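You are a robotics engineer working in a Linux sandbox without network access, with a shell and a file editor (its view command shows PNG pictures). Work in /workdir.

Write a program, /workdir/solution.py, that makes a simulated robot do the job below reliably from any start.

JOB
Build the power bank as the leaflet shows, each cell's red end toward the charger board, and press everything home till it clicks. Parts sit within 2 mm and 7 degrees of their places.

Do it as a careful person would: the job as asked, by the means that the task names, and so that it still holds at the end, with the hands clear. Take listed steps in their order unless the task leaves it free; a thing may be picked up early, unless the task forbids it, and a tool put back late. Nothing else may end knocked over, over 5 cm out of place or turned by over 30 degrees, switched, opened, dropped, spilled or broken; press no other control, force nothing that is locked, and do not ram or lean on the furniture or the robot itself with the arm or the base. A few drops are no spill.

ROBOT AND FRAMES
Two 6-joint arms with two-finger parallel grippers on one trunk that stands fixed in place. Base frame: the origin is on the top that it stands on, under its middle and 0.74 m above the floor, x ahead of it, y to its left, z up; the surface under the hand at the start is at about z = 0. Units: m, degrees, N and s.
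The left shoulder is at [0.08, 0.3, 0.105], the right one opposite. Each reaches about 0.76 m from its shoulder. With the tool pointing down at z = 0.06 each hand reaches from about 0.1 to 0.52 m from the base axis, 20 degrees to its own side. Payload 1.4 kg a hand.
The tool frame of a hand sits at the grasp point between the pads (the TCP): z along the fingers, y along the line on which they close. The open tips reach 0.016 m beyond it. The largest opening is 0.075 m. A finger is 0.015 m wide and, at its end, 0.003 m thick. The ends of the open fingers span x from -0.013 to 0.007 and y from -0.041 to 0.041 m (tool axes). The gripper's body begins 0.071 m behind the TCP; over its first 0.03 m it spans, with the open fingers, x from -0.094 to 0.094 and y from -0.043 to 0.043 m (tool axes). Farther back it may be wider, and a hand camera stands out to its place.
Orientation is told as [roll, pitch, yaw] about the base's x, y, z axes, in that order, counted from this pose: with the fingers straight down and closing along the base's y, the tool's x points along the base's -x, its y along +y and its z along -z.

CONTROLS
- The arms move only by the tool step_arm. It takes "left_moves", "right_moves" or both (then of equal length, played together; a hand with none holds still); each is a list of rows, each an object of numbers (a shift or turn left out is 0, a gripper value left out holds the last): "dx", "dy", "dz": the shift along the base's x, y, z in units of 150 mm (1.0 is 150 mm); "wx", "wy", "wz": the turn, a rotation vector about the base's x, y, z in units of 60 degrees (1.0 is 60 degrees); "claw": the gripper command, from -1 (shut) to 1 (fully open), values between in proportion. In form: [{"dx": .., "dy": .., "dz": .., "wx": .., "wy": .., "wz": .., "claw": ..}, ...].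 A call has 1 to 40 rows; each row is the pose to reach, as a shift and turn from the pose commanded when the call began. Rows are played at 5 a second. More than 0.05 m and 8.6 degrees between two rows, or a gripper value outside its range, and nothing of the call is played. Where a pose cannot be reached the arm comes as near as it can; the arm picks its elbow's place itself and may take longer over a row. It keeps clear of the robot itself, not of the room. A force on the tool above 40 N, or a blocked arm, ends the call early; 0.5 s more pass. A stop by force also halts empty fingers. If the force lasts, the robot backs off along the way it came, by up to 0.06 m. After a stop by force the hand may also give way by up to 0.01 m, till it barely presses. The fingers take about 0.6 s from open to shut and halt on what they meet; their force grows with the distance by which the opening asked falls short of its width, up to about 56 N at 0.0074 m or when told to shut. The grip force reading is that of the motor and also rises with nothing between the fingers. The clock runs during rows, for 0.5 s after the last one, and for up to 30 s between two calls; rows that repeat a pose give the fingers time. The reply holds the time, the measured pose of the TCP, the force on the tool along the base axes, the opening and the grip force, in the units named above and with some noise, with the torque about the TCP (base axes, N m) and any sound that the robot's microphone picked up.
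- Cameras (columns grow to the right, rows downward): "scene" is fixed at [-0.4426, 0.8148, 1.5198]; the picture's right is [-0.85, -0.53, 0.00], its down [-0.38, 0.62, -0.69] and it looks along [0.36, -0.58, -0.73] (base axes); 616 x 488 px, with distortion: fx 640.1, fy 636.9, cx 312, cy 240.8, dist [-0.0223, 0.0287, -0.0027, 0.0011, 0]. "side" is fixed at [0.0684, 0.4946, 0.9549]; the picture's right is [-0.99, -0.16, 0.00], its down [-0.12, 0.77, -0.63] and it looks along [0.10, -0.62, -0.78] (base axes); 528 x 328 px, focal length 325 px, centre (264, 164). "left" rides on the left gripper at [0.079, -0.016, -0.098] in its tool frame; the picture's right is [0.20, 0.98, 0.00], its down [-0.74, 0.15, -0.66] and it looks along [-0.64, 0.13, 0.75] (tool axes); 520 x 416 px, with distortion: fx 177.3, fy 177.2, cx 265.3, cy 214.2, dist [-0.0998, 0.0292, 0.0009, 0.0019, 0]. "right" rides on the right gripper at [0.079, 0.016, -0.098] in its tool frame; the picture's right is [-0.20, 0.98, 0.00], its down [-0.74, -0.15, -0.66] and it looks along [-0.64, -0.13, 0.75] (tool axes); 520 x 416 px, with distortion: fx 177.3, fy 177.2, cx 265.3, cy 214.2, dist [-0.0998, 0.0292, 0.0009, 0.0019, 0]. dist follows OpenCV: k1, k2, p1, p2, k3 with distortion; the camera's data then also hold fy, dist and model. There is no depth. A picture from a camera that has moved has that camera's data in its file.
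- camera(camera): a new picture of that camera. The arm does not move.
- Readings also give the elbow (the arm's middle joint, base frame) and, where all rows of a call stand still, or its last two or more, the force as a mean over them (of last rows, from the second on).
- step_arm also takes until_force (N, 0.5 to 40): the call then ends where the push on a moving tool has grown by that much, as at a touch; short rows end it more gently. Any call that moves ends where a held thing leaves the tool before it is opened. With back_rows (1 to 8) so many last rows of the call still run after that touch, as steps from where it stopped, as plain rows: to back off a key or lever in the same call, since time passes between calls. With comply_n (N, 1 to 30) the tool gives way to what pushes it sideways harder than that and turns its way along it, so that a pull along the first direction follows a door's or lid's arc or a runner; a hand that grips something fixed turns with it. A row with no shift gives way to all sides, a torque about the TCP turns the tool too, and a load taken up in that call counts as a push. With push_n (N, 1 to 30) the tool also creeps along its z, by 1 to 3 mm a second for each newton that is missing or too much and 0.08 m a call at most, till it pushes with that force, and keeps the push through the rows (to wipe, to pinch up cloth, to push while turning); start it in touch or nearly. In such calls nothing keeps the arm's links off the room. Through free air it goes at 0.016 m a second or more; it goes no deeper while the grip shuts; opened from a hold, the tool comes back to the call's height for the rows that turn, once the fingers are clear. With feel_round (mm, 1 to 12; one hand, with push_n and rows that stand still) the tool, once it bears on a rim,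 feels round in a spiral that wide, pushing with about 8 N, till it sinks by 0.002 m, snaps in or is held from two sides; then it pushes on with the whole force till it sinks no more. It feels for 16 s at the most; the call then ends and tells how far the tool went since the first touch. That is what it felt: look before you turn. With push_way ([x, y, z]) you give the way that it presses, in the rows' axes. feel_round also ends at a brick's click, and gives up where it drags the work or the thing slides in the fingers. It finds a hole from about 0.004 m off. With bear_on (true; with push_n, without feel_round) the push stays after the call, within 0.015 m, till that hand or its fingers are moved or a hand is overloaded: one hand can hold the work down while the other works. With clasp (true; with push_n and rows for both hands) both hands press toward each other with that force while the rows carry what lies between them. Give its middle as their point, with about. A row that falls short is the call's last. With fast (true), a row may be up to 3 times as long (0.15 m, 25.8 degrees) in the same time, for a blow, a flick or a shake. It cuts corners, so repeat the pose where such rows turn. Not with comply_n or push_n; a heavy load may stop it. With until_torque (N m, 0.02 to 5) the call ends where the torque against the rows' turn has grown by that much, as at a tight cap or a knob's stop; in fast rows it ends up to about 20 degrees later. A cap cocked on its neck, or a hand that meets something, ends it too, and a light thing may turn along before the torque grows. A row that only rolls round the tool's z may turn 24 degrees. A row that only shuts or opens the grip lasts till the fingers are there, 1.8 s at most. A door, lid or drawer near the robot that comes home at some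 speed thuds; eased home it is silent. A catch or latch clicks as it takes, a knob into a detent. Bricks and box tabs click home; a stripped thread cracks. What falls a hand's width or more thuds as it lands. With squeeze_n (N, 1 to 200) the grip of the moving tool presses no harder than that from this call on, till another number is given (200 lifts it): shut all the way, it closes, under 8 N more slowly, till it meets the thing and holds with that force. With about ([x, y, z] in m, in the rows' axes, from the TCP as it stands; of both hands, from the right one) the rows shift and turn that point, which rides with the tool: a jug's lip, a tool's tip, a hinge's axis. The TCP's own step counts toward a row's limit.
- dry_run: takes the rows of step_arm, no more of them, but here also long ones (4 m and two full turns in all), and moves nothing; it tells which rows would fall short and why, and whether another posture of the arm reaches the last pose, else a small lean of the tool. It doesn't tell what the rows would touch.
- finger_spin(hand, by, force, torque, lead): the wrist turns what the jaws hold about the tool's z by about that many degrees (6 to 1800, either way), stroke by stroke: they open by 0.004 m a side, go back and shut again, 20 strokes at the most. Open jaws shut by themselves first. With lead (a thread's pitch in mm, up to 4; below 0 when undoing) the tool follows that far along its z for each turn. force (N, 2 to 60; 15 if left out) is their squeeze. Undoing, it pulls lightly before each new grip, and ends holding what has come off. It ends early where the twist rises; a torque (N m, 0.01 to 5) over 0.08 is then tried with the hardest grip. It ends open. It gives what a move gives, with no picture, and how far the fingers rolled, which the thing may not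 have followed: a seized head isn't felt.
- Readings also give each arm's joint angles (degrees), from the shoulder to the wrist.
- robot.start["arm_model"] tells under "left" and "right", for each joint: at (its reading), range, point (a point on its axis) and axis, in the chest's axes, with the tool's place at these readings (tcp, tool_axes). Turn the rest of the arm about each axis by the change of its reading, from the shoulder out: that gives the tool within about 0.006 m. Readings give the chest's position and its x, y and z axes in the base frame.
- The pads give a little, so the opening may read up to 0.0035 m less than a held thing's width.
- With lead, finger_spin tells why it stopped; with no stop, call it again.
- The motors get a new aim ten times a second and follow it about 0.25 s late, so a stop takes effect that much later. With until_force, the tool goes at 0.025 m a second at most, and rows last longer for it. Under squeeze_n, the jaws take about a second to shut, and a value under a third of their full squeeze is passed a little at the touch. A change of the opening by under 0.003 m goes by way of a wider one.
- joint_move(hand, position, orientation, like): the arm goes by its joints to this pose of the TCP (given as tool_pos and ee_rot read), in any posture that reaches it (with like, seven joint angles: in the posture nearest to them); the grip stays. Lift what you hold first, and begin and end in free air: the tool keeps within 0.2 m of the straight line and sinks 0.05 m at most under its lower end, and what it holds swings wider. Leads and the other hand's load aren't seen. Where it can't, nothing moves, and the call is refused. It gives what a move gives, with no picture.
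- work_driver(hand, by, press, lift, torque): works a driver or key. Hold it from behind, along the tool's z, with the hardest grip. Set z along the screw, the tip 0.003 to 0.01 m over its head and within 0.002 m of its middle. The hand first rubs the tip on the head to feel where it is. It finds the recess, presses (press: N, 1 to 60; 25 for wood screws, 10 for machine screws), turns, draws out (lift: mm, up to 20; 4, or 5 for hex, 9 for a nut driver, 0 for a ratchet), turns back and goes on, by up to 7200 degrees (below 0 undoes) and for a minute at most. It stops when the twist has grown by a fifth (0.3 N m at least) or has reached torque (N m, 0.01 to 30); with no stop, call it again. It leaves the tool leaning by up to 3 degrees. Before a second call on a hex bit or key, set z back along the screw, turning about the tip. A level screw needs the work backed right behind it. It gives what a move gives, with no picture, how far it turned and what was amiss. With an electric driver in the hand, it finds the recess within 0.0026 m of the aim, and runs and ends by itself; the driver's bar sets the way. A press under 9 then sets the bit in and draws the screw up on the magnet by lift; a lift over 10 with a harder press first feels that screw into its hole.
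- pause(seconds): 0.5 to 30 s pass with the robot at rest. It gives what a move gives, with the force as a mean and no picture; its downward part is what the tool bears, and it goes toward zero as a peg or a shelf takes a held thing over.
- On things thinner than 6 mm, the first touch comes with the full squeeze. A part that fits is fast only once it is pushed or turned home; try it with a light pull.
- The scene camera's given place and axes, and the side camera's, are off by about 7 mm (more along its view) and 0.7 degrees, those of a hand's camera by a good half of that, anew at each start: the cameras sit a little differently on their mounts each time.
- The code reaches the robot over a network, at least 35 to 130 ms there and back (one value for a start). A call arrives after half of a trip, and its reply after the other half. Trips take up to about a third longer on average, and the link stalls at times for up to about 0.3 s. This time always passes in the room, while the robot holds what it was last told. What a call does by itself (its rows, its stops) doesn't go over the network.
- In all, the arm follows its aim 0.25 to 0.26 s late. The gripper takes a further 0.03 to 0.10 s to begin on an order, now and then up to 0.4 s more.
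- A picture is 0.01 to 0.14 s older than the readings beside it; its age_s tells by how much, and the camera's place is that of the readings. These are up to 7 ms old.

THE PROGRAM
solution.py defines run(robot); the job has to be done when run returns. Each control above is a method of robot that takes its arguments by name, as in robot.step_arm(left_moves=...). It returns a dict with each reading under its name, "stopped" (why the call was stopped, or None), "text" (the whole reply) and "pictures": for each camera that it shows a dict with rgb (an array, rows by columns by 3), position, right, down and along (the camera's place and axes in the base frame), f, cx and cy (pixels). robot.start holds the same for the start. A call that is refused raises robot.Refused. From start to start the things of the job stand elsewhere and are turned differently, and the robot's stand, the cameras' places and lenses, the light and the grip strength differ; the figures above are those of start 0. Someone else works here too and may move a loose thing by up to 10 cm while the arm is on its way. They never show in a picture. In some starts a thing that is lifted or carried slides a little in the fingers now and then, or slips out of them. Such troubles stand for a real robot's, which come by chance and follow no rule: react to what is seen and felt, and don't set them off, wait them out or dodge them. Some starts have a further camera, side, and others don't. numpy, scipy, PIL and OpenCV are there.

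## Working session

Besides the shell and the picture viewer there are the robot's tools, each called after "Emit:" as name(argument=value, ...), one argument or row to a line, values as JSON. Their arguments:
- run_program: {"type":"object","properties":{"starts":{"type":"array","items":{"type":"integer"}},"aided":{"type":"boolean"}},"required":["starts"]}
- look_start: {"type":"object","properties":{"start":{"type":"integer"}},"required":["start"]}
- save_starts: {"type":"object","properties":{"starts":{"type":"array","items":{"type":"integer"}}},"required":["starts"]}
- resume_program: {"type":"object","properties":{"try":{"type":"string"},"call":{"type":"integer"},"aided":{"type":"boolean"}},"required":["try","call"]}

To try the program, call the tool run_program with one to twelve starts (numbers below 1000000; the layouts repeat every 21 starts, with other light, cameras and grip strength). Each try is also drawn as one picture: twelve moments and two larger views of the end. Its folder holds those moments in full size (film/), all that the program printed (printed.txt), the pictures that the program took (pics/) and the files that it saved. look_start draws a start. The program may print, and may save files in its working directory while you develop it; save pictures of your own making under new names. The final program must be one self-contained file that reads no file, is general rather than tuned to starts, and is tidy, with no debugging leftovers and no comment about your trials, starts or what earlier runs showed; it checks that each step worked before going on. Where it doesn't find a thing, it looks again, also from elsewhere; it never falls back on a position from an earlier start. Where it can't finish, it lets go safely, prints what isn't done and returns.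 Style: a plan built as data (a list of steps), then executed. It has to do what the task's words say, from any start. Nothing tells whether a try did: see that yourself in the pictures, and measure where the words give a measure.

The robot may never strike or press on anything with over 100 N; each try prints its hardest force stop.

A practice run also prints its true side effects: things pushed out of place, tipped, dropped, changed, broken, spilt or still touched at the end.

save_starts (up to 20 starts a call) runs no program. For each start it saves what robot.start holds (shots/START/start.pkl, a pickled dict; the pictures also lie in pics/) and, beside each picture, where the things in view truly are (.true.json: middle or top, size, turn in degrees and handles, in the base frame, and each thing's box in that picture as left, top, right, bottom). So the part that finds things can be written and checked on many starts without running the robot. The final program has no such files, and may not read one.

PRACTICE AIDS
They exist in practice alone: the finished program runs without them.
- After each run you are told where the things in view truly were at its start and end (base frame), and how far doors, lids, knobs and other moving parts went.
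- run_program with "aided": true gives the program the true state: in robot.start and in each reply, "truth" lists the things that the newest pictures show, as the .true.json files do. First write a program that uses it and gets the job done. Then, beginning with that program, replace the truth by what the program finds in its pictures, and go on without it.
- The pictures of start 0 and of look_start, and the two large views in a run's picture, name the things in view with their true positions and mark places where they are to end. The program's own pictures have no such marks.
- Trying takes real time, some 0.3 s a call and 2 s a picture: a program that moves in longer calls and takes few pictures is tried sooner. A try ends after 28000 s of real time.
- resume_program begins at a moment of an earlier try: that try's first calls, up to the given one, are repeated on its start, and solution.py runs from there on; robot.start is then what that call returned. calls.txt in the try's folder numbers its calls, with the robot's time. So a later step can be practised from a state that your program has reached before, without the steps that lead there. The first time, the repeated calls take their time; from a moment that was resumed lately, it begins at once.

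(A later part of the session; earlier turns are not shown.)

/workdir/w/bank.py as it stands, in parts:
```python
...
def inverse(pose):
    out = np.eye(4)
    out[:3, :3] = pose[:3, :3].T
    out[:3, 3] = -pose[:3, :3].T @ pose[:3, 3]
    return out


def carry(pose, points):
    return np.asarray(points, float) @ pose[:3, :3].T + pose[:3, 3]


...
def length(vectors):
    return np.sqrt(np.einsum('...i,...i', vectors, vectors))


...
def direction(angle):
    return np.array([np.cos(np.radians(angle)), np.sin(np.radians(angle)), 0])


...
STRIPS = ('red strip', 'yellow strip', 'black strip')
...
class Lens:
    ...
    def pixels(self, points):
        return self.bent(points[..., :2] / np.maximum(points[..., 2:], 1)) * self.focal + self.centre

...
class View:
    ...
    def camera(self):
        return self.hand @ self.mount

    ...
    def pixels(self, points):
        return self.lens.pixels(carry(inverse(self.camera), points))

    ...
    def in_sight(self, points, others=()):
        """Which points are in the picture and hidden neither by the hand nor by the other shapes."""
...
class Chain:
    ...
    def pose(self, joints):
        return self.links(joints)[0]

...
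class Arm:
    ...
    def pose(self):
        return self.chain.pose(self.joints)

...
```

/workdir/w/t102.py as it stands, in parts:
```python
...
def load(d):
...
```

View /workdir/w/a.png

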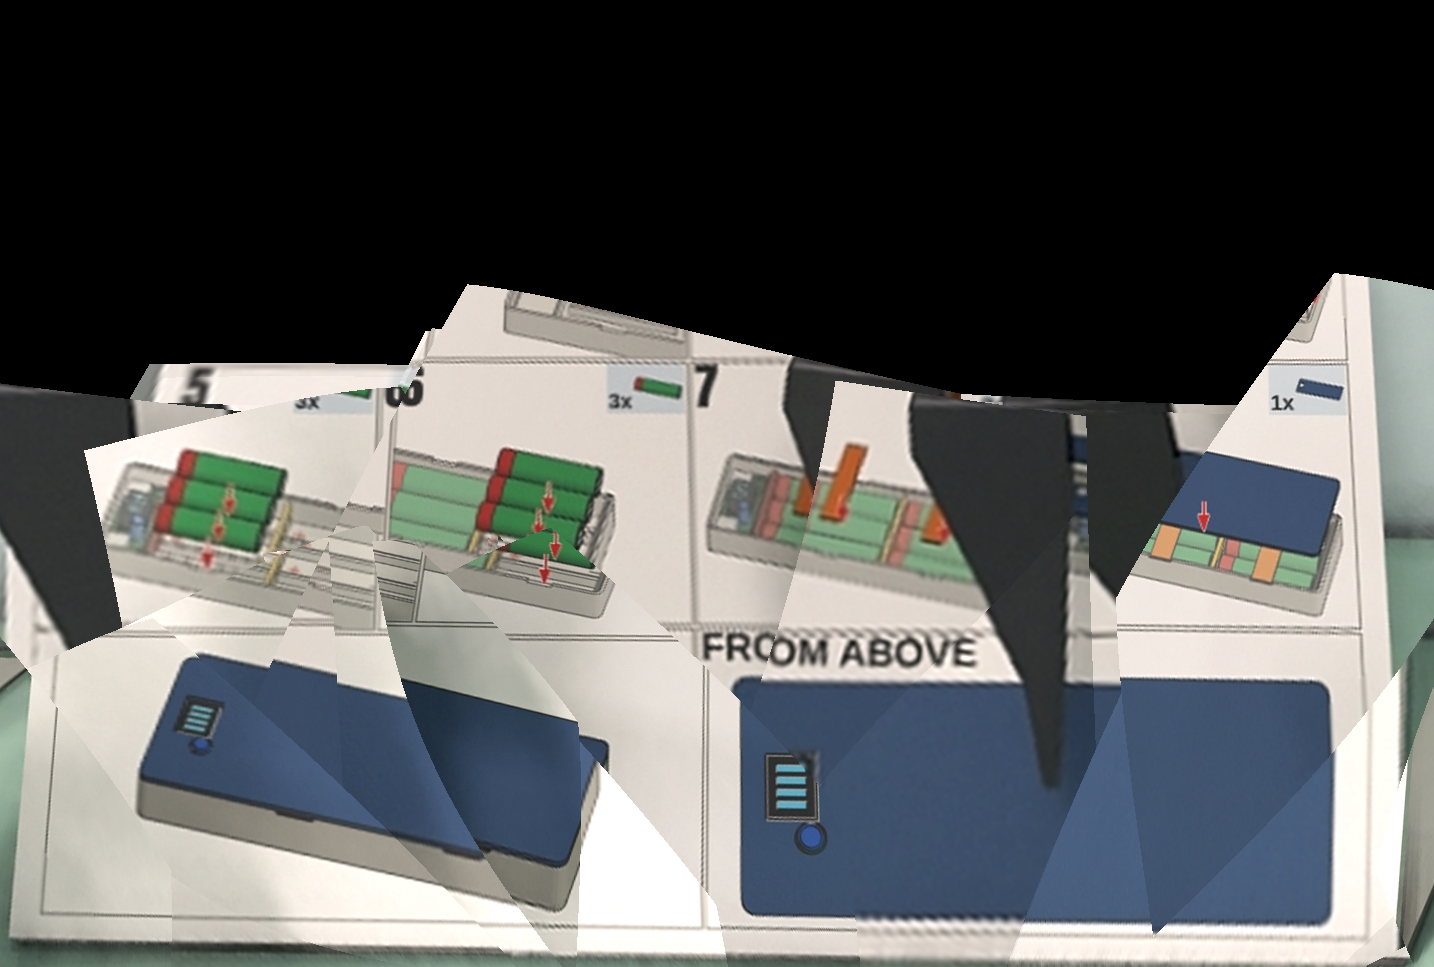

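```bash
cd /workdir/w; cat > t111.py <<'E'
from t102 import *
best={}
for d in sorted(glob.glob('/workdir/runs/051_start1[45]*'))[7:]+sorted(glob.glob('/workdir/runs/047_start*'))[:6]:
    for f in glob.glob(d+'/v*.pkl'):
        v=pickle.load(open(f,'rb'))
        for name,fit in v.fits[-6:]:
            if 'strip' in name and fit.support>.8 and fit.pose[2,2]>.95:
                e=carry(inverse(fit.pose),v.camera[:3,3]); C=carry(fit.pose,[(0,-31,0),(0,31,0),(0,31,17),(0,-31,17)])
                T=[t for t in v.truth or [] if name.split()[0]+' contact' in t['name'] and length(1000*np.array(t['centre'])-C.mean(0))<15 and t['centre'][2]>.0135]
                if not T: continue
                side=int(np.sign((v.camera[:3,3]-C.mean(0))@direction(T[0]['yaw'])))
                a=cv2.contourArea(v.pixels(C).astype(np.float32))*v.in_sight(np.vstack([C,(C+C.mean(0))/2])).mean()**3
                if a>best.get((name,side),(0,))[0]: best[name,side]=(a,v,fit.pose,np.sign(e[0]))
rows=[]
for name in STRIPS:
    r=[]
    for side in (-1,1):
        if (name,side) not in best: r.append(np.zeros((240,600,3))); continue
        a,v,P,s=best[name,side]; G=np.stack(np.meshgrid(np.linspace(24,-6,240),np.linspace(-37,37,600),indexing='ij'),-1)
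        px=v.pixels(carry(P,np.stack([G[...,0]*0+s*1.5,G[...,1],G[...,0]],-1).reshape(-1,3)))
        r.append(np.stack([ndimage.map_coordinates(v.rgb[...,k].astype(float),px.T[::-1],order=3) for k in range(3)],-1).reshape(240,600,3)); print(name,side,a)
    rows.append(np.hstack(r))
cv2.imwrite('a.png',np.vstack(rows)[...,::-1].clip(0,255).astype(np.uint8))
E
python t111.py
```

```text
red strip -1 1071.6086454628967
yellow strip -1 1482.0718406640226
yellow strip 1 87.98241054617841
black strip -1 1868.4567748582922
black strip 1 507.7359450727322
```

View /workdir/w/a.png

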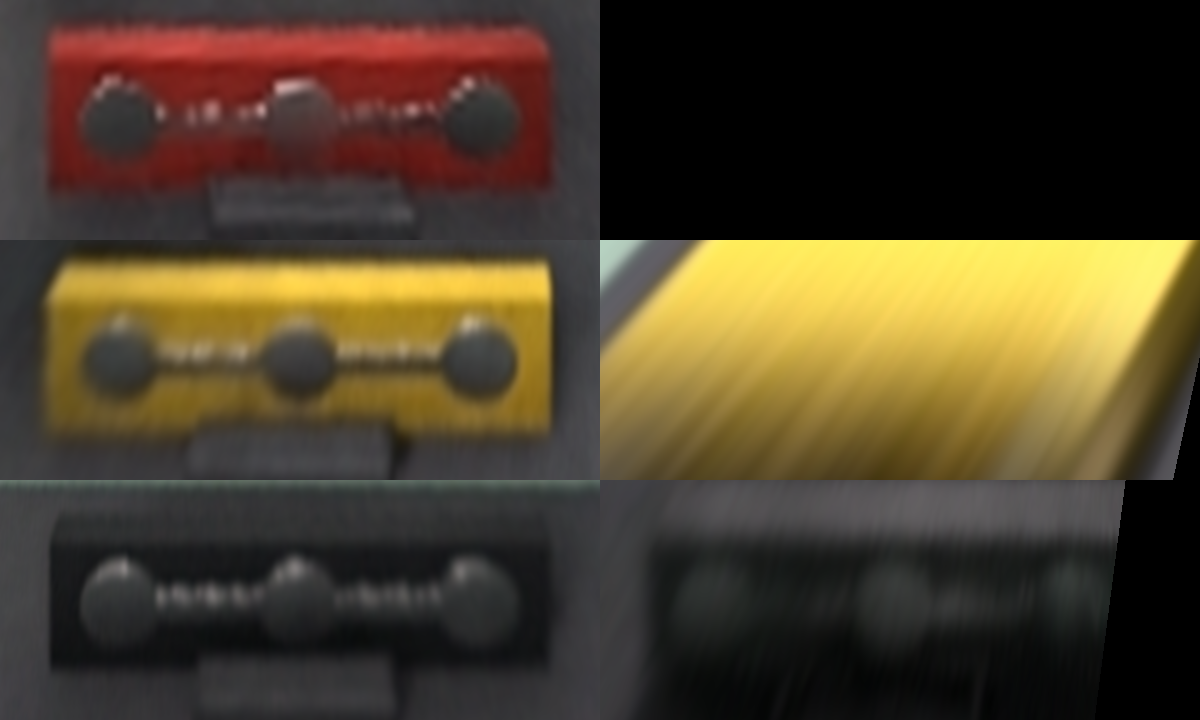

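```bash
cd /workdir; ls; ls runs | tail -15; wc -l src/*.py; cat w/sol_mix.py; cat w/sol_explore.py; cat w/mk.sh
```

```text
pics
runs
shots
solution.py
src
start0
w
050_start223
050_start226
050_start230
051_start140
051_start141
051_start142
051_start143
051_start144
051_start145
051_start146
051_start147
051_start148
051_start149
051_start150
051_start151
   148 src/a_geom.py
   258 src/b_shapes.py
   266 src/c_vision.py
   233 src/d_arm.py
   179 src/e_kit.py
   125 src/f_room.py
   220 src/g_grips.py
   404 src/h_bench.py
   465 src/i_work.py
    48 src/j_plan.py
  2346 total
import sys; sys.path.insert(0,'/workdir/w')
from hook import *
import hook, re
LAY={0: (0.074, -0.51, -72.0), 1: (0.216, -0.326, -2.0), 2: (0.247, -0.271, -89.0), 3: (0.277, -0.269, -93.0), 4: (0.28, -0.32, -90.0), 5: (0.293, -0.294, -91.0), 6: (0.241, -0.18, -157.0), 7: (0.248, -0.208, 88.0), 8: (0.212, -0.358, -9.0), 9: (0.242, -0.303, -4.0), 10: (0.272, -0.325, -98.0), 11: (0.239, -0.223, -63.0), 12: (0.286, -0.251, -81.0), 13: (0.283, -0.328, -91.0), 14: (0.282, -0.311, -86.0), 15: (0.29, -0.206, -89.0), 16: (0.24, -0.282, 0.0), 17: (0.266, -0.328, -82.0), 18: (0.281, -0.307, -105.0), 19: (0.222, -0.244, -88.0), 20: (0.211, -0.249, 106.0)}
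left={'strap':4,'shell':1}
prev=Builder.pick_up
def flipped(s,part):
    t=[t for t in P[0].truth or [] if 'strap' in t['name']]
    log('STRAPS',[(t['centre'],t['tilt'],t['foot_top_z']) for t in t])
    return any(t['tilt']>60 for t in t)
def pick_up(s,part,pick):
    if part.kind=='strap' and flipped(s,part): left['strap']=0
    prev(s,part,pick)
    if MODE=='strap' and part.kind=='strap' and left['strap']>0:
        left['strap']-=1
        hold=inverse(s.held.pose)
        for lean,pose in ((l,p) for l in (75,65,55,45) for p in itertools.islice(s.bare_poses('strap',UPRIGHT),60)):
            done=False
            for sg in (1,-1):
                hand=raised(pose@frame(turn=(0,sg*lean,0))@hold,75)
                if headroom(hand).min()>22 and s.room.strain(hand,s.load())<8 and s.can_reach(hand):
                    s.travel(hand); log('FORCED FLIP',lean); s.arm.play([s.arm.goal]*4,s.arm.opening+25); raise Trouble('the held thing left the tool')
    if MODE=='shell' and part.kind=='shell' and left['shell']>0:
        left['shell']-=1
        hold=inverse(s.held.pose); best=[]
        for c in [p for p in s.loose if p.kind=='cell']:
            for yaw in range(0,360,15):
              for off in ((60,0),(-60,0),(0,24),(0,-24)):
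                pose=frame((*c.middle[:2],0),(0,0,yaw))@frame((off[0],off[1],0))
                pts=carry(pose,[(x,y,0) for x in range(-90,91,10) for y in (-34,0,34)])
                ij=np.rint((pts[:,:2]-(-60,-740))/5).astype(int).clip(0,(119,167))
                hand=raised(pose,c.middle[2]+12)@hold
                if s.room.strain(hand,s.load())<5: best.append((-s.bare[ij[:,0],ij[:,1]].mean(),len(best),hand))
        for sc,_,hand in sorted(best)[:20]:
            if s.can_reach(hand,opening=75):
                s.travel(raised(hand,25)); s.arm.glide(hand); log('FORCED SHELL DROP',sc); s.arm.play([s.arm.goal]*4,75); raise Trouble('the held thing left the tool')
Builder.pick_up=pick_up
MODE='natural'
@guarded
def run(robot):
    global MODE
    t=[t for t in robot.start['truth'] if 'bank shell' in t['name']][0]
    N=min(LAY,key=lambda n:np.hypot(LAY[n][0]-t['centre'][0],LAY[n][1]-t['centre'][1])+abs(wrapped(LAY[n][2]-t['yaw']))/500)
    MODE='strap' if 14<=N<=17 else 'shell' if 18<=N<=20 else 'natural'
    print('layout',N,MODE,os.getcwd())
    b=start(robot); b.get_bearings()
    if MODE=='strap': b.todo[:]=[s for s in b.todo if s.kind=='strap']
    if MODE=='shell': b.misplaced=True
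    save(b,0); explore(b,last=1 if MODE=='shell' else 99)
import sys; sys.path.insert(0,'/workdir/w')
from hook import *
@guarded
def run(robot):
    b=start(robot); b.get_bearings(); save(b,0); explore(b)
cat /workdir/src/*.py > /workdir/w/bank.py
```

```bash
cd /workdir; cat w/hook.py; cat src/j_plan.py; cat src/g_grips.py
```

```text
"""Development harness: logging, checkpoints, overlays."""
import sys; sys.path.insert(0,'/workdir/w')
import pickle, time, os, traceback
import bank
from bank import *
np.set_printoptions(precision=2,suppress=True,linewidth=200)
class Proxy:
    def __init__(s,robot,n=0): s.r=robot; s.n=n; s.start=robot.start; s.Refused=robot.Refused; s.t=0; s.truth=None
    def step_arm(s,**k):
        if s.n>LIMIT[0] or time.process_time()>1600: raise RuntimeError('too many calls')
        s.n+=1; r=s.r.step_arm(**k); s.t=r['t']; s.last=r
        s.odd(r)
        return r
    def odd(s,r):
        extra=[l for l in r['text'].split('\n') if not l.startswith(('left_','right_','chest','t:','truth','right joints allow','left joints allow','stops so far','head pan')) and l.strip()]
        if r.get('stopped') or extra: log('   !!',r.get('stopped'),extra[:4])
    def camera(s,**k):
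        s.n+=1; r=s.r.camera(**k); s.lastcam=r; s.truth=r.get('truth')
        if 'heard' in r['text']: log('  !! in camera call',[l for l in r['text'].split('\n') if 'heard' in l])
        return r
    def dry_run(s,**k):
        s.n+=1; r=s.r.dry_run(**k)
        if 'fall short' in r['text']: log('   ?? dry',len(k['right_moves']),r['text'].replace('\n',' ')[:230])
        if 'heard' in r['text']: log('  !! in dry run',r['text'])
        return r
    def pause(s,**k): s.n+=1; return s.r.pause(**k)
LIMIT=[2600]; RAW=[False]; P=[None]; DEPTH=[0]; F=[None]; VIEWS=[]
def log(*a):
    if P[0] is None: return
    if F[0] is None: F[0]=open('log.txt','w')
    print('[%d %.0fs]'%(P[0].n,P[0].t),*a,file=F[0],flush=True)
def short(x):
    if isinstance(x,np.ndarray) and x.shape==(4,4): return 'P(%.1f,%.1f,%.1f h%.1f t%.1f)'%(*x[:3,3],heading(x[:3,0]),min(angle_between(x[:3,2],UP),angle_between(x[:3,2],-UP)))
    if isinstance(x,Part): return '%s@%s'%(x.kind,short(x.pose))
    if isinstance(x,Step): return x.name
    if isinstance(x,Posture): return '%s(%d)'%('askew' if x.askew else 'flat',len(x.sights))
    if isinstance(x,View): return 'v%d'%getattr(x,'n',-1)
    if isinstance(x,Pick): return 'Pick(%s y%d w%.0f o%.0f %s)'%(short(x.reach),x.grip.yaw,x.grip.width,x.opening,x.grip.tumble)
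    if isinstance(x,Fit): return 'Fit(%s s%.2f v%.2f)'%(short(x.pose),x.support,x.seen)
    if isinstance(x,(list,tuple)): return '('+' '.join(short(i) for i in x[:6])+')' if len(x)<=6 else '[%d]'%len(x)
    if isinstance(x,np.ndarray): return str(x.round(2)) if x.size<=24 else 'arr'
    if isinstance(x,(float,np.floating)): return '%.2f'%x
    return str(x)[:40]
def trace(cls,name,after=None):
    if not hasattr(cls,name): return
    f=getattr(cls,name)
    def g(self,*a,**k):
        before=' '.join(short(x) for x in a)+' '+' '.join('%s=%s'%(n,short(x)) for n,x in k.items()); DEPTH[0]+=1
        try: r=f(self,*a,**k)
        except Trouble as e:
            DEPTH[0]-=1; log(' '*DEPTH[0]+name,before,'TROUBLE',e); raise
        DEPTH[0]-=1; log(' '*DEPTH[0]+name,before,'->',short(r),after(self,a,k,r) if after else ''); return r
    setattr(cls,name,g)
_look=Bench.look
def look(self):
    v=_look(self); v.n=P[0].n; v.fits=[]; v.truth=P[0].truth; VIEWS.append(v); return v
Bench.look=look
_fit=View.fit
def fit(self,shape,*a,**k):
    f=_fit(self,shape,*a,**k)
    if hasattr(self,'fits'): self.fits.append(([n for n,s in [*SHAPES.items(),*LOOKS.items()] if s is shape][0],f))
    return f
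View.fit=fit
def flush():
    for v in VIEWS:
        w=View(np.clip(v.rgb,0,255).round().astype(np.uint8),v.lens,v.joints,v.hand,v.mount,v.opening); w.n,w.fits,w.truth=v.n,v.fits,v.truth
        pickle.dump(w,open('v%d.pkl'%v.n,'wb'))
    VIEWS.clear()
def save(b,tag):
    r=b.robot; b.robot=b.arm.robot=None; pickle.dump((b,r.n),open('state_%s.pkl'%tag,'wb')); b.robot=b.arm.robot=r; flush(); log('=== SAVED',tag,'call',r.n)
def recal(b,run):
    import glob
    V=[pickle.load(open(f,'rb')) for f in sorted(glob.glob('/workdir/runs/%s/v*.pkl'%run))]
    for v in V: v.rgb=v.rgb.astype(np.float32)
    b.calibrate(V); b.loose=[p for p in b.loose if p.worth>.2]
def start(robot,state=None):
    if state:
        b,n=pickle.load(open('/workdir/runs/'+state,'rb')); P[0]=b.robot=b.arm.robot=Proxy(robot,n); b.todo=make_plan()[len(b.done):]; b.fumbles=0; return b
    P[0]=Proxy(robot); return Builder(P[0],make_plan())
lastfit=lambda s,a,k,r: short(a[0].fits[-1][1]) if a[0].fits else ''
err=lambda s,a,k,r: 'err %s F %s'%(short(offset(s.pose,a[0])),short(s.force))
for n in ('choose','pick_up','align','insert','press','find','put_down','choose_shell','resting_place','seems_placed','recover','fetch','mend','fused','lower','find_shell','fasten','examine','kept_in_grip','stand_clear'): trace(Builder,n)
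trace(Builder,'close_in',lambda s,a,k,r:'END '+short(VIEWS[-1].fits[-1][1])); trace(Bench,'locate',lambda s,a,k,r:versus(s,a[0].kind,a[0].pose) if r else '')
trace(Bench,'calibrate',lambda s,a,k,r:short(s.shell)+short(s.arm.chain.errors))
trace(Chain,'calibrate'); trace(Room,'measure',lambda s,a,k,r:short(s.wall)+short(s.stand)+str([(int(a),int(b)) for a,b in zip(s.leaflets,s.leaflets[1:]) if b-a>11]))
trace(Bench,'fit_mount',lambda s,a,k,r:short(offset(s.mount,s.given)))
trace(Bench,'get_bearings',lambda s,a,k,r:'\n'+'\n'.join('     %s %.2f'%(short(p),p.worth) for p in s.loose))
trace(Bench,'sight_shell',lastfit); trace(Bench,'sight_held',lambda s,a,k,r:lastfit(s,a,k,r)+' held '+short(s.held.pose)+' '+versus(s,s.held.kind,a[0].hand@s.held.pose))
trace(Arm,'settle',err); trace(Arm,'make_up',err); trace(Arm,'glide',err); trace(Arm,'push',err); trace(Arm,'grip',lambda s,a,k,r:'%.1f at %s'%(s.opening,short(s.pose)))
NAME={'shell':'shell','lid':'bank lid','cell':'green cell','strap':'strap','board':'charger','display':'display','cap':'button cap','red strip':'red contact','yellow strip':'yellow contact','black strip':'black contact'}
def true_in_shell(kind,near,truth=None):
    truth=truth or P[0].truth or []; sh=[t for t in truth if 'bank shell' in t['name']]
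    if not sh: return 'no shell'
    sh=sh[0]; S=frame(1000*np.array(sh['centre'])-(0,0,12),(0,0,sh['yaw']))
    c=[(carry(inverse(S),1000*np.array(t['centre'])),t) for t in truth if NAME[kind] in t['name']]
    if not c: return 'none'
    p,t=min(c,key=lambda x:length(x[0]-near)); return 'TRUE (%.1f,%.1f,%.1f) y%.0f t%.0f foot%.0f'%(*p,wrapped(t['yaw']-sh['yaw']),t['tilt'],1000*t['foot_top_z'][0])
def versus(b,kind,pose):
    if P[0] is None: return ''
    L=inverse(b.shell)@pose; m=carry(L,SHAPES[kind].middle)
    return 'EST (%.1f,%.1f,%.1f) y%.0f t%.0f '%(*m,heading(L[:3,0]),angle_between(L[:3,2],UP))+true_in_shell(kind,m)
def guarded(f):
    def run(robot):
        t=time.time()
        try: f(robot)
        except Exception: log(traceback.format_exc()); print(traceback.format_exc()[-600:])
        flush(); print('calls',P[0].n,'sim %.0f real %.0f cpu %.0f'%(P[0].t,time.time()-t,time.process_time()))
    return run

def report(b):
    """True state of everything in the shell."""
    truth=P[0].truth or []; sh=[t for t in truth if 'bank shell' in t['name']]
    if not sh: return 'no shell'
    sh=sh[0]; S=frame(1000*np.array(sh['centre'])-(0,0,12),(0,0,sh['yaw'])); out=['shell %s %s'%(sh['centre'],sh['yaw'])]
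    for t in truth:
        p=carry(inverse(S),1000*np.array(t['centre']))
        if t is not sh and abs(p[0])<100 and abs(p[1])<40: out.append('%s(%.0f,%.0f,%.0f y%.0f t%.0f)'%(t['name'].split()[-1] if 'strip' not in t['name'] else t['name'].split()[0],*p,wrapped(t['yaw']-sh['yaw']),t['tilt']))
    return ' '.join(out)
def explore(b,last=99,go_on=False):
    while b.todo and len(b.done)<=last:
        plan_drop(b)
        try: step=b.do_next()
        except Trouble as e:
            log('STEP FAILED',b.todo[0].name,e); save(b,'failed%d'%len(b.todo) if go_on else 'failed')
            if not go_on or b.held: break
            k=b.todo.pop(0).kind; b.loose=[p for p in b.loose if not (p.kind==k and p.strayed)]; continue
        b.look(); log('STATE',step.name,report(b)); save(b,len(b.done))
    b.stand_clear(); b.look()
DROP={'odds':{},'when':None,'rng':np.random.default_rng(),'b':None}
def plan_drop(b):
    r=DROP['rng']; k=b.todo[0].kind; DROP['b']=b
    DROP['when']=None if r.random()>=DROP['odds'].get(k.split()[-1],0) else ('lift',0) if r.random()<.3 else ('transit',r.uniform(.1,1)) if r.random()<.65 else ('hover',0)
    DROP['rake']=r.random()<DROP['odds'].get('rake',0) and k in ('cap','display','cell','strap') 
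def let_fall(arm,path):
    DROP['when']=None; log('FORCED DROP',DROP['b'].held.kind,short(arm.pose))
    arm.play(path,arm.opening+7); raise Trouble('the held thing left the tool')
_travel=Bench.travel
def travel(s,pose,opening=None):
    w=DROP['when']
    if w and w[0]=='transit' and s.held and s.held.kind!='shell':
        path=s.way(pose,opening); k=max(1,int(w[1]*(len(path)-1))); s.arm.play(path[:k]); let_fall(s.arm,(path[k:]+path[-1:]*3)[:3])
    _travel(s,pose,opening)
Bench.travel=travel
_settle=Arm.settle
def settle(s,pose,*a,**k):
    w=DROP['when']
    if w and w[0]=='hover' and DROP['b'].held:
        s.glide(nudged(pose,np.r_[DROP['rng'].normal(0,1.5,2),DROP['rng'].uniform(0,8),0,0,0])); let_fall(s,[s.goal]*3)
    _settle(s,pose,*a,**k)
Arm.settle=settle
_recover=Builder.recover
def recover(s):
    log('MISHAP',sys.exc_info()[1]); _recover(s)
Builder.recover=recover

_pick_up=Builder.pick_up
def pick_up(s,part,pick):
    _pick_up(s,part,pick); w=DROP['when']
    if w and w[0]=='lift' and part.kind!='shell':
        s.arm.glide(nudged(s.arm.pose,np.r_[DROP['rng'].normal(0,5,2),DROP['rng'].uniform(0,15),0,0,0])); let_fall(s.arm,[s.arm.goal]*3)
Builder.pick_up=pick_up
trace(Builder,'rake')
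_options=Builder.options
def options(s,part,step):
    if DROP.get('rake') and part in s.loose and not s.in_shell(part.middle):
        DROP['rake']=False; log('FORCED RAKE',short(part)); return iter(())
    return _options(s,part,step)
Builder.options=options
# ---------------------------------------------------------------- the plan

GENTLY = (3, 5, 6.5, 8, 9, 10, 11, 12, 13, 14.5, 16, 18)
FIRMLY = (4, 8, 12, 16, 20, 24)
HARD = (8, 14, 20, 24, 28, 32)


def straight_down(height):
    return [frame((0, 0, height)), frame()]


def one_end_first(way):
    """A cell has little room between the strips: one end dips in and slides up to its strip, then the rest follows."""
    return [frame((way * x, 0, z), (0, way * 8, 0)) for x, z in ((-3, 24.5), (-3, 14.5), (2, 14.5), (2, 5))]


def turned_in(way, beyond):
    """A strip only just fits between the walls: it enters turned, is squared up, and slides that way to its backing."""
    start, end = -14 * way, beyond * way
    return [frame((x, 0, z), (0, 0, yaw)) for x, z, yaw in ((start, 24, 22), (start, 9.8, 22), (end, 9.8, 0), (end / 2, 0, 0))]


def make_plan():
    """The leaflet's steps, in its order."""
    plan = [Step('charger board', 'board', (-73.7, 0, 8.4), straight_down(20), [(0, 3, 1.6), (-4.5, 21, 7.3)], FIRMLY),
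            Step('button cap', 'cap', (-68.3, -11.3, 12.7), [frame((0, 0, z)) for z in (9, 0.8, 2.4)], [(0, 0, 15)], GENTLY),
            Step('display', 'display', (-73.6, 3, 9.6), straight_down(19), [(0, 0, 15.2)], GENTLY)]
    plan += [Step(kind, kind, (x, 0, 3.9), turned_in(way, beyond), [(-5 * way, y, 17) for y in (20, -20)], (4, 7), clicks=False)
             for kind, x, way, beyond in (('red strip', -56, -1, 1.2), ('yellow strip', 14, 0, 0), ('black strip', 84, 1, 1.7))]
    plan += [Step(f'{lane} cell of the {row} row', 'cell', (x, y, 12.9), one_end_first(way), [(0, 0, 9), (20, 0, 9)], FIRMLY)
             for row, x, way in (('first', -21, -1), ('second', 49, 1))
             for lane, y in (('middle', 0), ('right', -22.05), ('left', 22.05))]
    plan += [Step(f'{row} strap', 'strap', (x, 0, 17.7), straight_down(10), [(0, y, 6) for y in (0, 22, -22)], FIRMLY)
             for row, x in (('first', -21), ('second', 49))]
    return plan + [Step('lid', 'lid', (0, 0, 21), straight_down(9), [(45, 0, 5.4), (30, 20, 5.4), (30, -20, 5.4)], HARD,
                        peeps=(45, -45))]


def run(robot):
    plan = make_plan()
    builder = Builder(robot, plan)
    try:
        builder.get_bearings()
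        while plan:
            print(f'{builder.do_next().name}: in place')
    except (Trouble, robot.Refused) as trouble:
        print(f'Stopped: {trouble}. Not done: {", ".join(step.name for step in plan)}.')
    builder.stand_clear()
# ---------------------------------------------------------------- grips

@dataclass(frozen=True)
class Grip:
    """A way to hold a part: between which point's sides, turned how, how wide, and how far the tips
    reach beyond that point. One that does not fit serves only to move the part; one with a tumble, a roll
    and a pitch, is for a part that has fallen over. To let go, the fingers open by the slack."""
    point: tuple
    yaw: float
    width: float
    depth: float
    fits: bool = True
    cost: float = 0.0
    slack: float = 4.0
    tumble: tuple = ()

    def hold(self, pitch=0, roll=0, skew=0):
        """The hand's pose in the part's frame."""
        over, round_ = self.tumble or (0, 0)
        turns = (over, 0, 0), (0, 180 + round_, 0), (0, 0, -skew), (0, pitch, 0), (roll, 0, 0)
        return functools.reduce(np.matmul, [frame(self.point, (0, 0, self.yaw)), *(frame(turn=turn) for turn in turns),
                                            frame((0, 0, self.depth))])

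    def shifts(self):
        """Where the fingers lack room, they hold the part less deeply, or by a corner of their pads."""
        corners = [(x, 0, z) for x, z in ((4, -1.5), (-4, -1.5), (6, -3), (-6, -3)) if self.tumble]
        return np.array([(0, 0, -less) for less in (0, 1.3, 2.6) if self.depth - less > -0.7] + corners)


def both_ways(point, yaw, *rest, **options):
    return [Grip(point, yaw + turn, *rest, **options) for turn in (0, 180)]


def all_round(point, yaw, width, rolls=(0,)):
    return [Grip(point, yaw, width, 2, False, 4, tumble=(roll, pitch)) for roll in rolls for pitch in range(0, 360, 6)]


def strip_grips(*places):
    return ([Grip((0, y, 15), 90, 3, 0.5) for y in places] + all_round((0, 0, 14), 0, 62) +
            [grip for y in (0, 20) for grip in all_round((0, y, 8.5), 0, 17, (90,))])


GRIPS = {
    'board': both_ways((-3, 0, 6.5), 0, 54.6, 0.8, slack=2.4) + both_ways((0, 0, 0.8), 90, 23.2, 0, False, 6),
    'cap': [Grip((0, 0, 11), 0, 8, 3, slack=3)] + all_round((0, 0, 10), 0, 8) + [Grip((0, 0, 7.5), 0, 15, 2, False, 6, tumble=(90, 0))],
    'display': [Grip((0, y, 12), 90, 14, 3, cost=abs(y) / 4, slack=2.6) for y in (-3, 0, 3)] + [Grip((0, 0, 11), 0, 18, 3, False)] +
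               all_round((0, 0, 9), 90, 14) + all_round((0, 0, 9), 0, 18) + all_round((0, 0, 7.6), 0, 15.2, (-90, 90)),
    'red strip': strip_grips(12, -12), 'yellow strip': strip_grips(0), 'black strip': strip_grips(0),
    'cell': both_ways((0, 0, 0), 0, 18, 2.5) + both_ways((0, 0, 0), 90, 65, 3, False) +
            [grip for x in (-16, 16) for grip in both_ways((x, 0, 0), 0, 18, 2.5, cost=3)] +
            [grip for x in either_way((12, 24)) for grip in both_ways((x, 0, 0), 0, 18, 1, False, 5)],
    'strap': [Grip((0, y, 5), 90, 14, 3, slack=3) for y in (-11, 11)] + [Grip((0, 0, 5), 0, 68, 2, cost=2)] +
             [Grip((0, y, 5), 90, 14, 2, False, 5) for y in (-22, 22)] + all_round((0, 0, 4.6), 0, 68) + all_round((0, 11, 2.5), 90, 14),
    'lid': both_ways((0, 0, 4), 0, 68, 2) + [grip for x in (-35, 35) for grip in both_ways((x, 0, 4), 0, 68, 2, False, 5)],
    'shell': [grip for x in either_way((0, 20, 40)) for grip in both_ways((x, 0, 16), 0, 68, 2, cost=abs(x) / 15)],
}

# The turns about its middle that leave a part as it is.
TWINS = {'cap': [(0, 0, yaw) for yaw in range(15, 360, 15)], 'display': [(0, 0, 180)], 'strap': [(0, 0, 180)],
         **dict.fromkeys(STRIPS, 180 * np.eye(3))}

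# How far the hand may pitch, roll and skew from a grip. As they close, the pads square any part up but the thin strap.
LEANS = {
    'lid': ((0,), (0,), (0,)), 'shell': ((0, 12), (0,), (0,)), 'board': ((0, 12), (0,), (0,)), 'strap': ((0, 12, 24), (0, 10), (0,)),
    'cell': ((0, 12, 24, 35), (0, 12, 24), (0, 28, 45)), 'cap': ((0, 12, 24, 35, 44), (0, 10, 20), (0,)),
    'display': ((0, 12, 24, 33), (0, 10, 20), (0, 22)), **dict.fromkeys(STRIPS, ((0, 12, 24), (0,), (0,))),
}

# The ways to set a part down, the best first: its lie, how far it may then lean, and how many more turns it needs.
ON_SIDE = [(FALLEN, 30, 1), (inverse(FALLEN), 30, 1)]
STANDS = {
    'cap': [(UPRIGHT, 15, 0)] + ON_SIDE, **dict.fromkeys(STRIPS, [(UPRIGHT, 7, 0)] + ON_SIDE),
    'display': [(UPRIGHT, 15, 0)] + ON_SIDE + [(frame(turn=(x, 0, 0)), 20, rank) for x, rank in ((90, 1), (-90, 1), (180, 2))],
    'strap': [(UPRIGHT, 15, 0)] + [(lie, 12, rank) for lie, _, rank in ON_SIDE] + [(frame(turn=(180, 0, 0)), 15, 2)],
}
RESTAGING = 16


def tilt(hand):
    return angle_between(hand[:3, 2], -UP)


def headroom(hand):
    """How high each of the balls that cover the hand is over the table."""
    return carry(hand, HAND_BALLS[:, :3])[:, 2] - HAND_BALLS[:, 3]


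def rests(kind, hold):
    """The ways to set down a part that is held so, the best first: its pose, and how often in all it is then laid down."""
    for lie, sway, rank in STANDS.get(kind, [(UPRIGHT, 15, 0)]):
        axis = unit(np.cross((lie @ hold)[:3, 2], -UP))
        leaning = [frame(turn=lean * axis) @ lie for lean in np.linspace(0, sway, 6) if tilt(lie @ hold) - lean < 50]
        poses = [raised(pose, 0.7 - underside(kind, pose)) for pose in leaning]
        for pose in itertools.islice((pose for pose in poses if headroom(pose @ hold).min() > 6), 1):
            yield pose, rank + 1


def stops_for(kind, hold):
    return next(rests(kind, hold), (None, 9))[1]


@functools.cache
def least_stops(kind, grip, pitch):
    return 0 if grip.fits else stops_for(kind, grip.hold(pitch) @ frame((0, 0, -6)))


def twins(kind, pose):
    return [pose] + [pose @ SHAPES[kind].spun(turn) for turn in TWINS.get(kind, ())]


def finger_room(hand, openings, others, floor=-100):
    """The least distance of the fingers, and of the rest of the hand, from the other shapes and the floor."""
    skin = [SKIN[s] + (0, s * opening / 2, 0) for s in (-1, 1) for opening in openings]
    points = carry(hand, np.vstack(skin + [HAND_BALLS[:, :3]]))
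    sizes = np.r_[np.zeros(len(points) - len(HAND_BALLS)), HAND_BALLS[:, 3]]
    gaps = [(shape.distance(carry(inverse(pose), points)) - sizes).min() for shape, pose in others
            if (length(points - carry(pose, shape.middle)) - sizes).min() < shape.radius + 3]
    return min(gaps + [points[:, 2].min() - floor])


def drawn_back(hand, load, height):
    """The hand drawn back along its fingers until none of its load is under that height."""
    lack = max(0, height - carry(hand, load)[:, 2].min())
    return hand @ frame((0, 0, lack / hand[2, 2]))


@dataclass
class Pick:
    """A grip on a part: the hand's pose in the part's frame, its opening, the most that the shut fingers
    may read, the hold once the part is lifted, and how often at least the part has to be laid down on its way."""
    grip: Grip
    reach: np.ndarray
    opening: float
    widest: float
    hold: np.ndarray
    stops: int


def picks(room, kind, pose, others):
    """The picks that the arm can make, each after its cost, the easiest first."""
    def rate(cost, grip, lean, twin):
        reach, skew = twin @ grip.hold(*lean), np.radians(abs(lean[2]))
        width = (grip.width + 13 * np.sin(skew)) / np.cos(skew)
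        if tilt(pose @ reach) > 46:
            return []
        for shift, spare in itertools.product(grip.shifts(), (6, 4, 2.2)):
            hand, opening = pose @ reach @ frame(shift), min(width + 2 * spare, 75)
            if finger_room(hand, (opening, grip.width), others, floor) > 0.6:
                load = load_of(opening)
                cost += room.strain(hand, load, TIGHT) + (6 - spare) / 2 + min(1.5 * length(shift), 4)
                pick = Pick(grip, reach @ frame(shift), opening, grip.width + 2 + abs(lean[1]) / 6,
                            grip.hold(lean[0], lean[1] * (kind == 'strap')) @ frame(shift), least_stops(kind, grip, lean[0]))
                clear = cost < np.inf and room.strain(drawn_back(hand, load, CRUISE + 8), load, TIGHT) < np.inf
                return [(cost, pick)] * bool(clear)
        return []

    floor, turns = min(underside(kind, pose), 5) - 0.6, twins(kind, UPRIGHT)
    ways = [(grip.cost + sum((np.abs(lean) / (12, 6.5, 7)) ** 1.5) + RESTAGING * least_stops(kind, grip, lean[0]), grip, lean)
            for lean in itertools.product(*map(either_way, LEANS[kind])) for grip in GRIPS[kind]
            if not (grip.tumble and any(lean) or grip.fits and abs(lean[2]) > 30)]
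    return cheapest_first(((*way, twin) for way in sorted(ways, key=first) for twin in turns), rate)


def lane_picks(room, kind, pose, shell, others):
    """The same for a small part that has fallen between the ribs: the pads close along the lane, and square it up."""
    shape, lane, options = SHAPES[kind], heading(shell[:3, 0]), []
    middle, corners = carry(pose, shape.middle), carry(pose, shape.corners)
    twist = (lane - heading(pose[:3, 2 * int(abs(pose[2, 2]) < 0.5)]) + 45) % 90 - 45
    squared = frame(middle, (0, 0, twist)) @ frame(-middle) @ pose
    grip, opening = Grip(shape.middle, 0, np.ptp(shape.corners, axis=0).min(), 0, False), np.ptp(corners @ shell[:3, 0]) + 8
    rises = np.arange(0, corners[:, 2].max() - middle[2] - 2.5, 1.3)
    for yaw, pitch, aside, rise in itertools.product((90, 270), (0, 12, 24, 33), range(-6, 7), rises):
        hand = frame(middle, (0, 0, lane + yaw)) @ DOWN @ frame(turn=(0, -pitch, 0)) @ frame((aside, 0, -rise))
        if (gap := finger_room(hand, (opening, grip.width), others)) > -0.3:
            cost = 4 * RESTAGING + room.strain(hand, load_of(opening)) + rise + abs(aside) / 3 + pitch / 20 - 3 * min(gap, 1.5)
            options.append((cost, Pick(grip, inverse(pose) @ hand, opening, opening - 3, inverse(squared) @ hand, 1)))
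    yield from sorted((option for option in options if option[0] < np.inf), key=first)


def pushes(room, part, shift, others):
    """Poses of the shut hand just behind a part, from which it can push the part by the shift: each after its cost, the best first."""
    def rate(cost, lean):
        for back in range(4, 120, 3):
            hand = frame(foot - back * unit(shift)) @ lean
            hand = raised(hand, foot[2] - carry(hand, load)[:, 2].min())
            if finger_room(hand, (0,), [part.body]) > 2:
                break
        path = [drawn_back(hand, load, CRUISE), hand, frame(shift / 2) @ hand, frame(shift) @ hand]
        if headroom(hand).min() > 3 and all(finger_room(pose, (0,), others) > 2 for pose in path):
            cost += max(room.strain(pose, load, TIGHT) for pose in path)
            return [(cost, hand)] * bool(cost < np.inf)
        return []

    load, foot = load_of(0), np.r_[part.middle[:2], max(underside(part.kind, part.pose), 0) + 3]
    leans = [frame(turn=(0, 0, heading(shift) + yaw)) @ frame(turn=(roll, pitch, 0)) @ DOWN for yaw in range(0, 360, 15)
             for pitch in either_way((0, 15, 30, 44)) for roll in either_way((0, 15, 30))]
    leans = [(tilt(lean) / 10 + 4 * abs(lean[:3, 0] @ unit(shift)), lean) for lean in leans
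             if tilt(lean) < 47 and room.strain(frame(foot) @ lean, load, TIGHT - 6) < np.inf]
    return cheapest_first(sorted(leans, key=first), rate, 10)


def drop_height(hand, grip, others):
    """How far above this pose the fingers must stay so that they have room to let go."""
    for height in np.arange(0, 22, 0.5):
        if finger_room(raised(hand, height), (grip.width, grip.width + grip.slack - 0.4), others) > 0.4:
            return height
    return np.inf


def landings(room, kind, hold, grip, stages, others):
    """The turns with which the part, held so, can pass the stages and be let go: each after its cost, the best first."""
    load = load_of(grip.width, kind, hold)
    options = [(room.strain(stages[-1] @ turn @ hold, load), turn) for turn in twins(kind, UPRIGHT)
               if grip.fits and turn[2, 2] > 0]
    options = [(strain + drop_height(stages[-1] @ turn @ hold, grip, others) / 2, turn)
               for strain, turn in sorted(options, key=first)[:6]
               if strain < np.inf and room.strain(drawn_back(stages[0] @ turn @ hold, load, CRUISE), load) < np.inf]
    return sorted((option for option in options if option[0] < np.inf), key=first)
```

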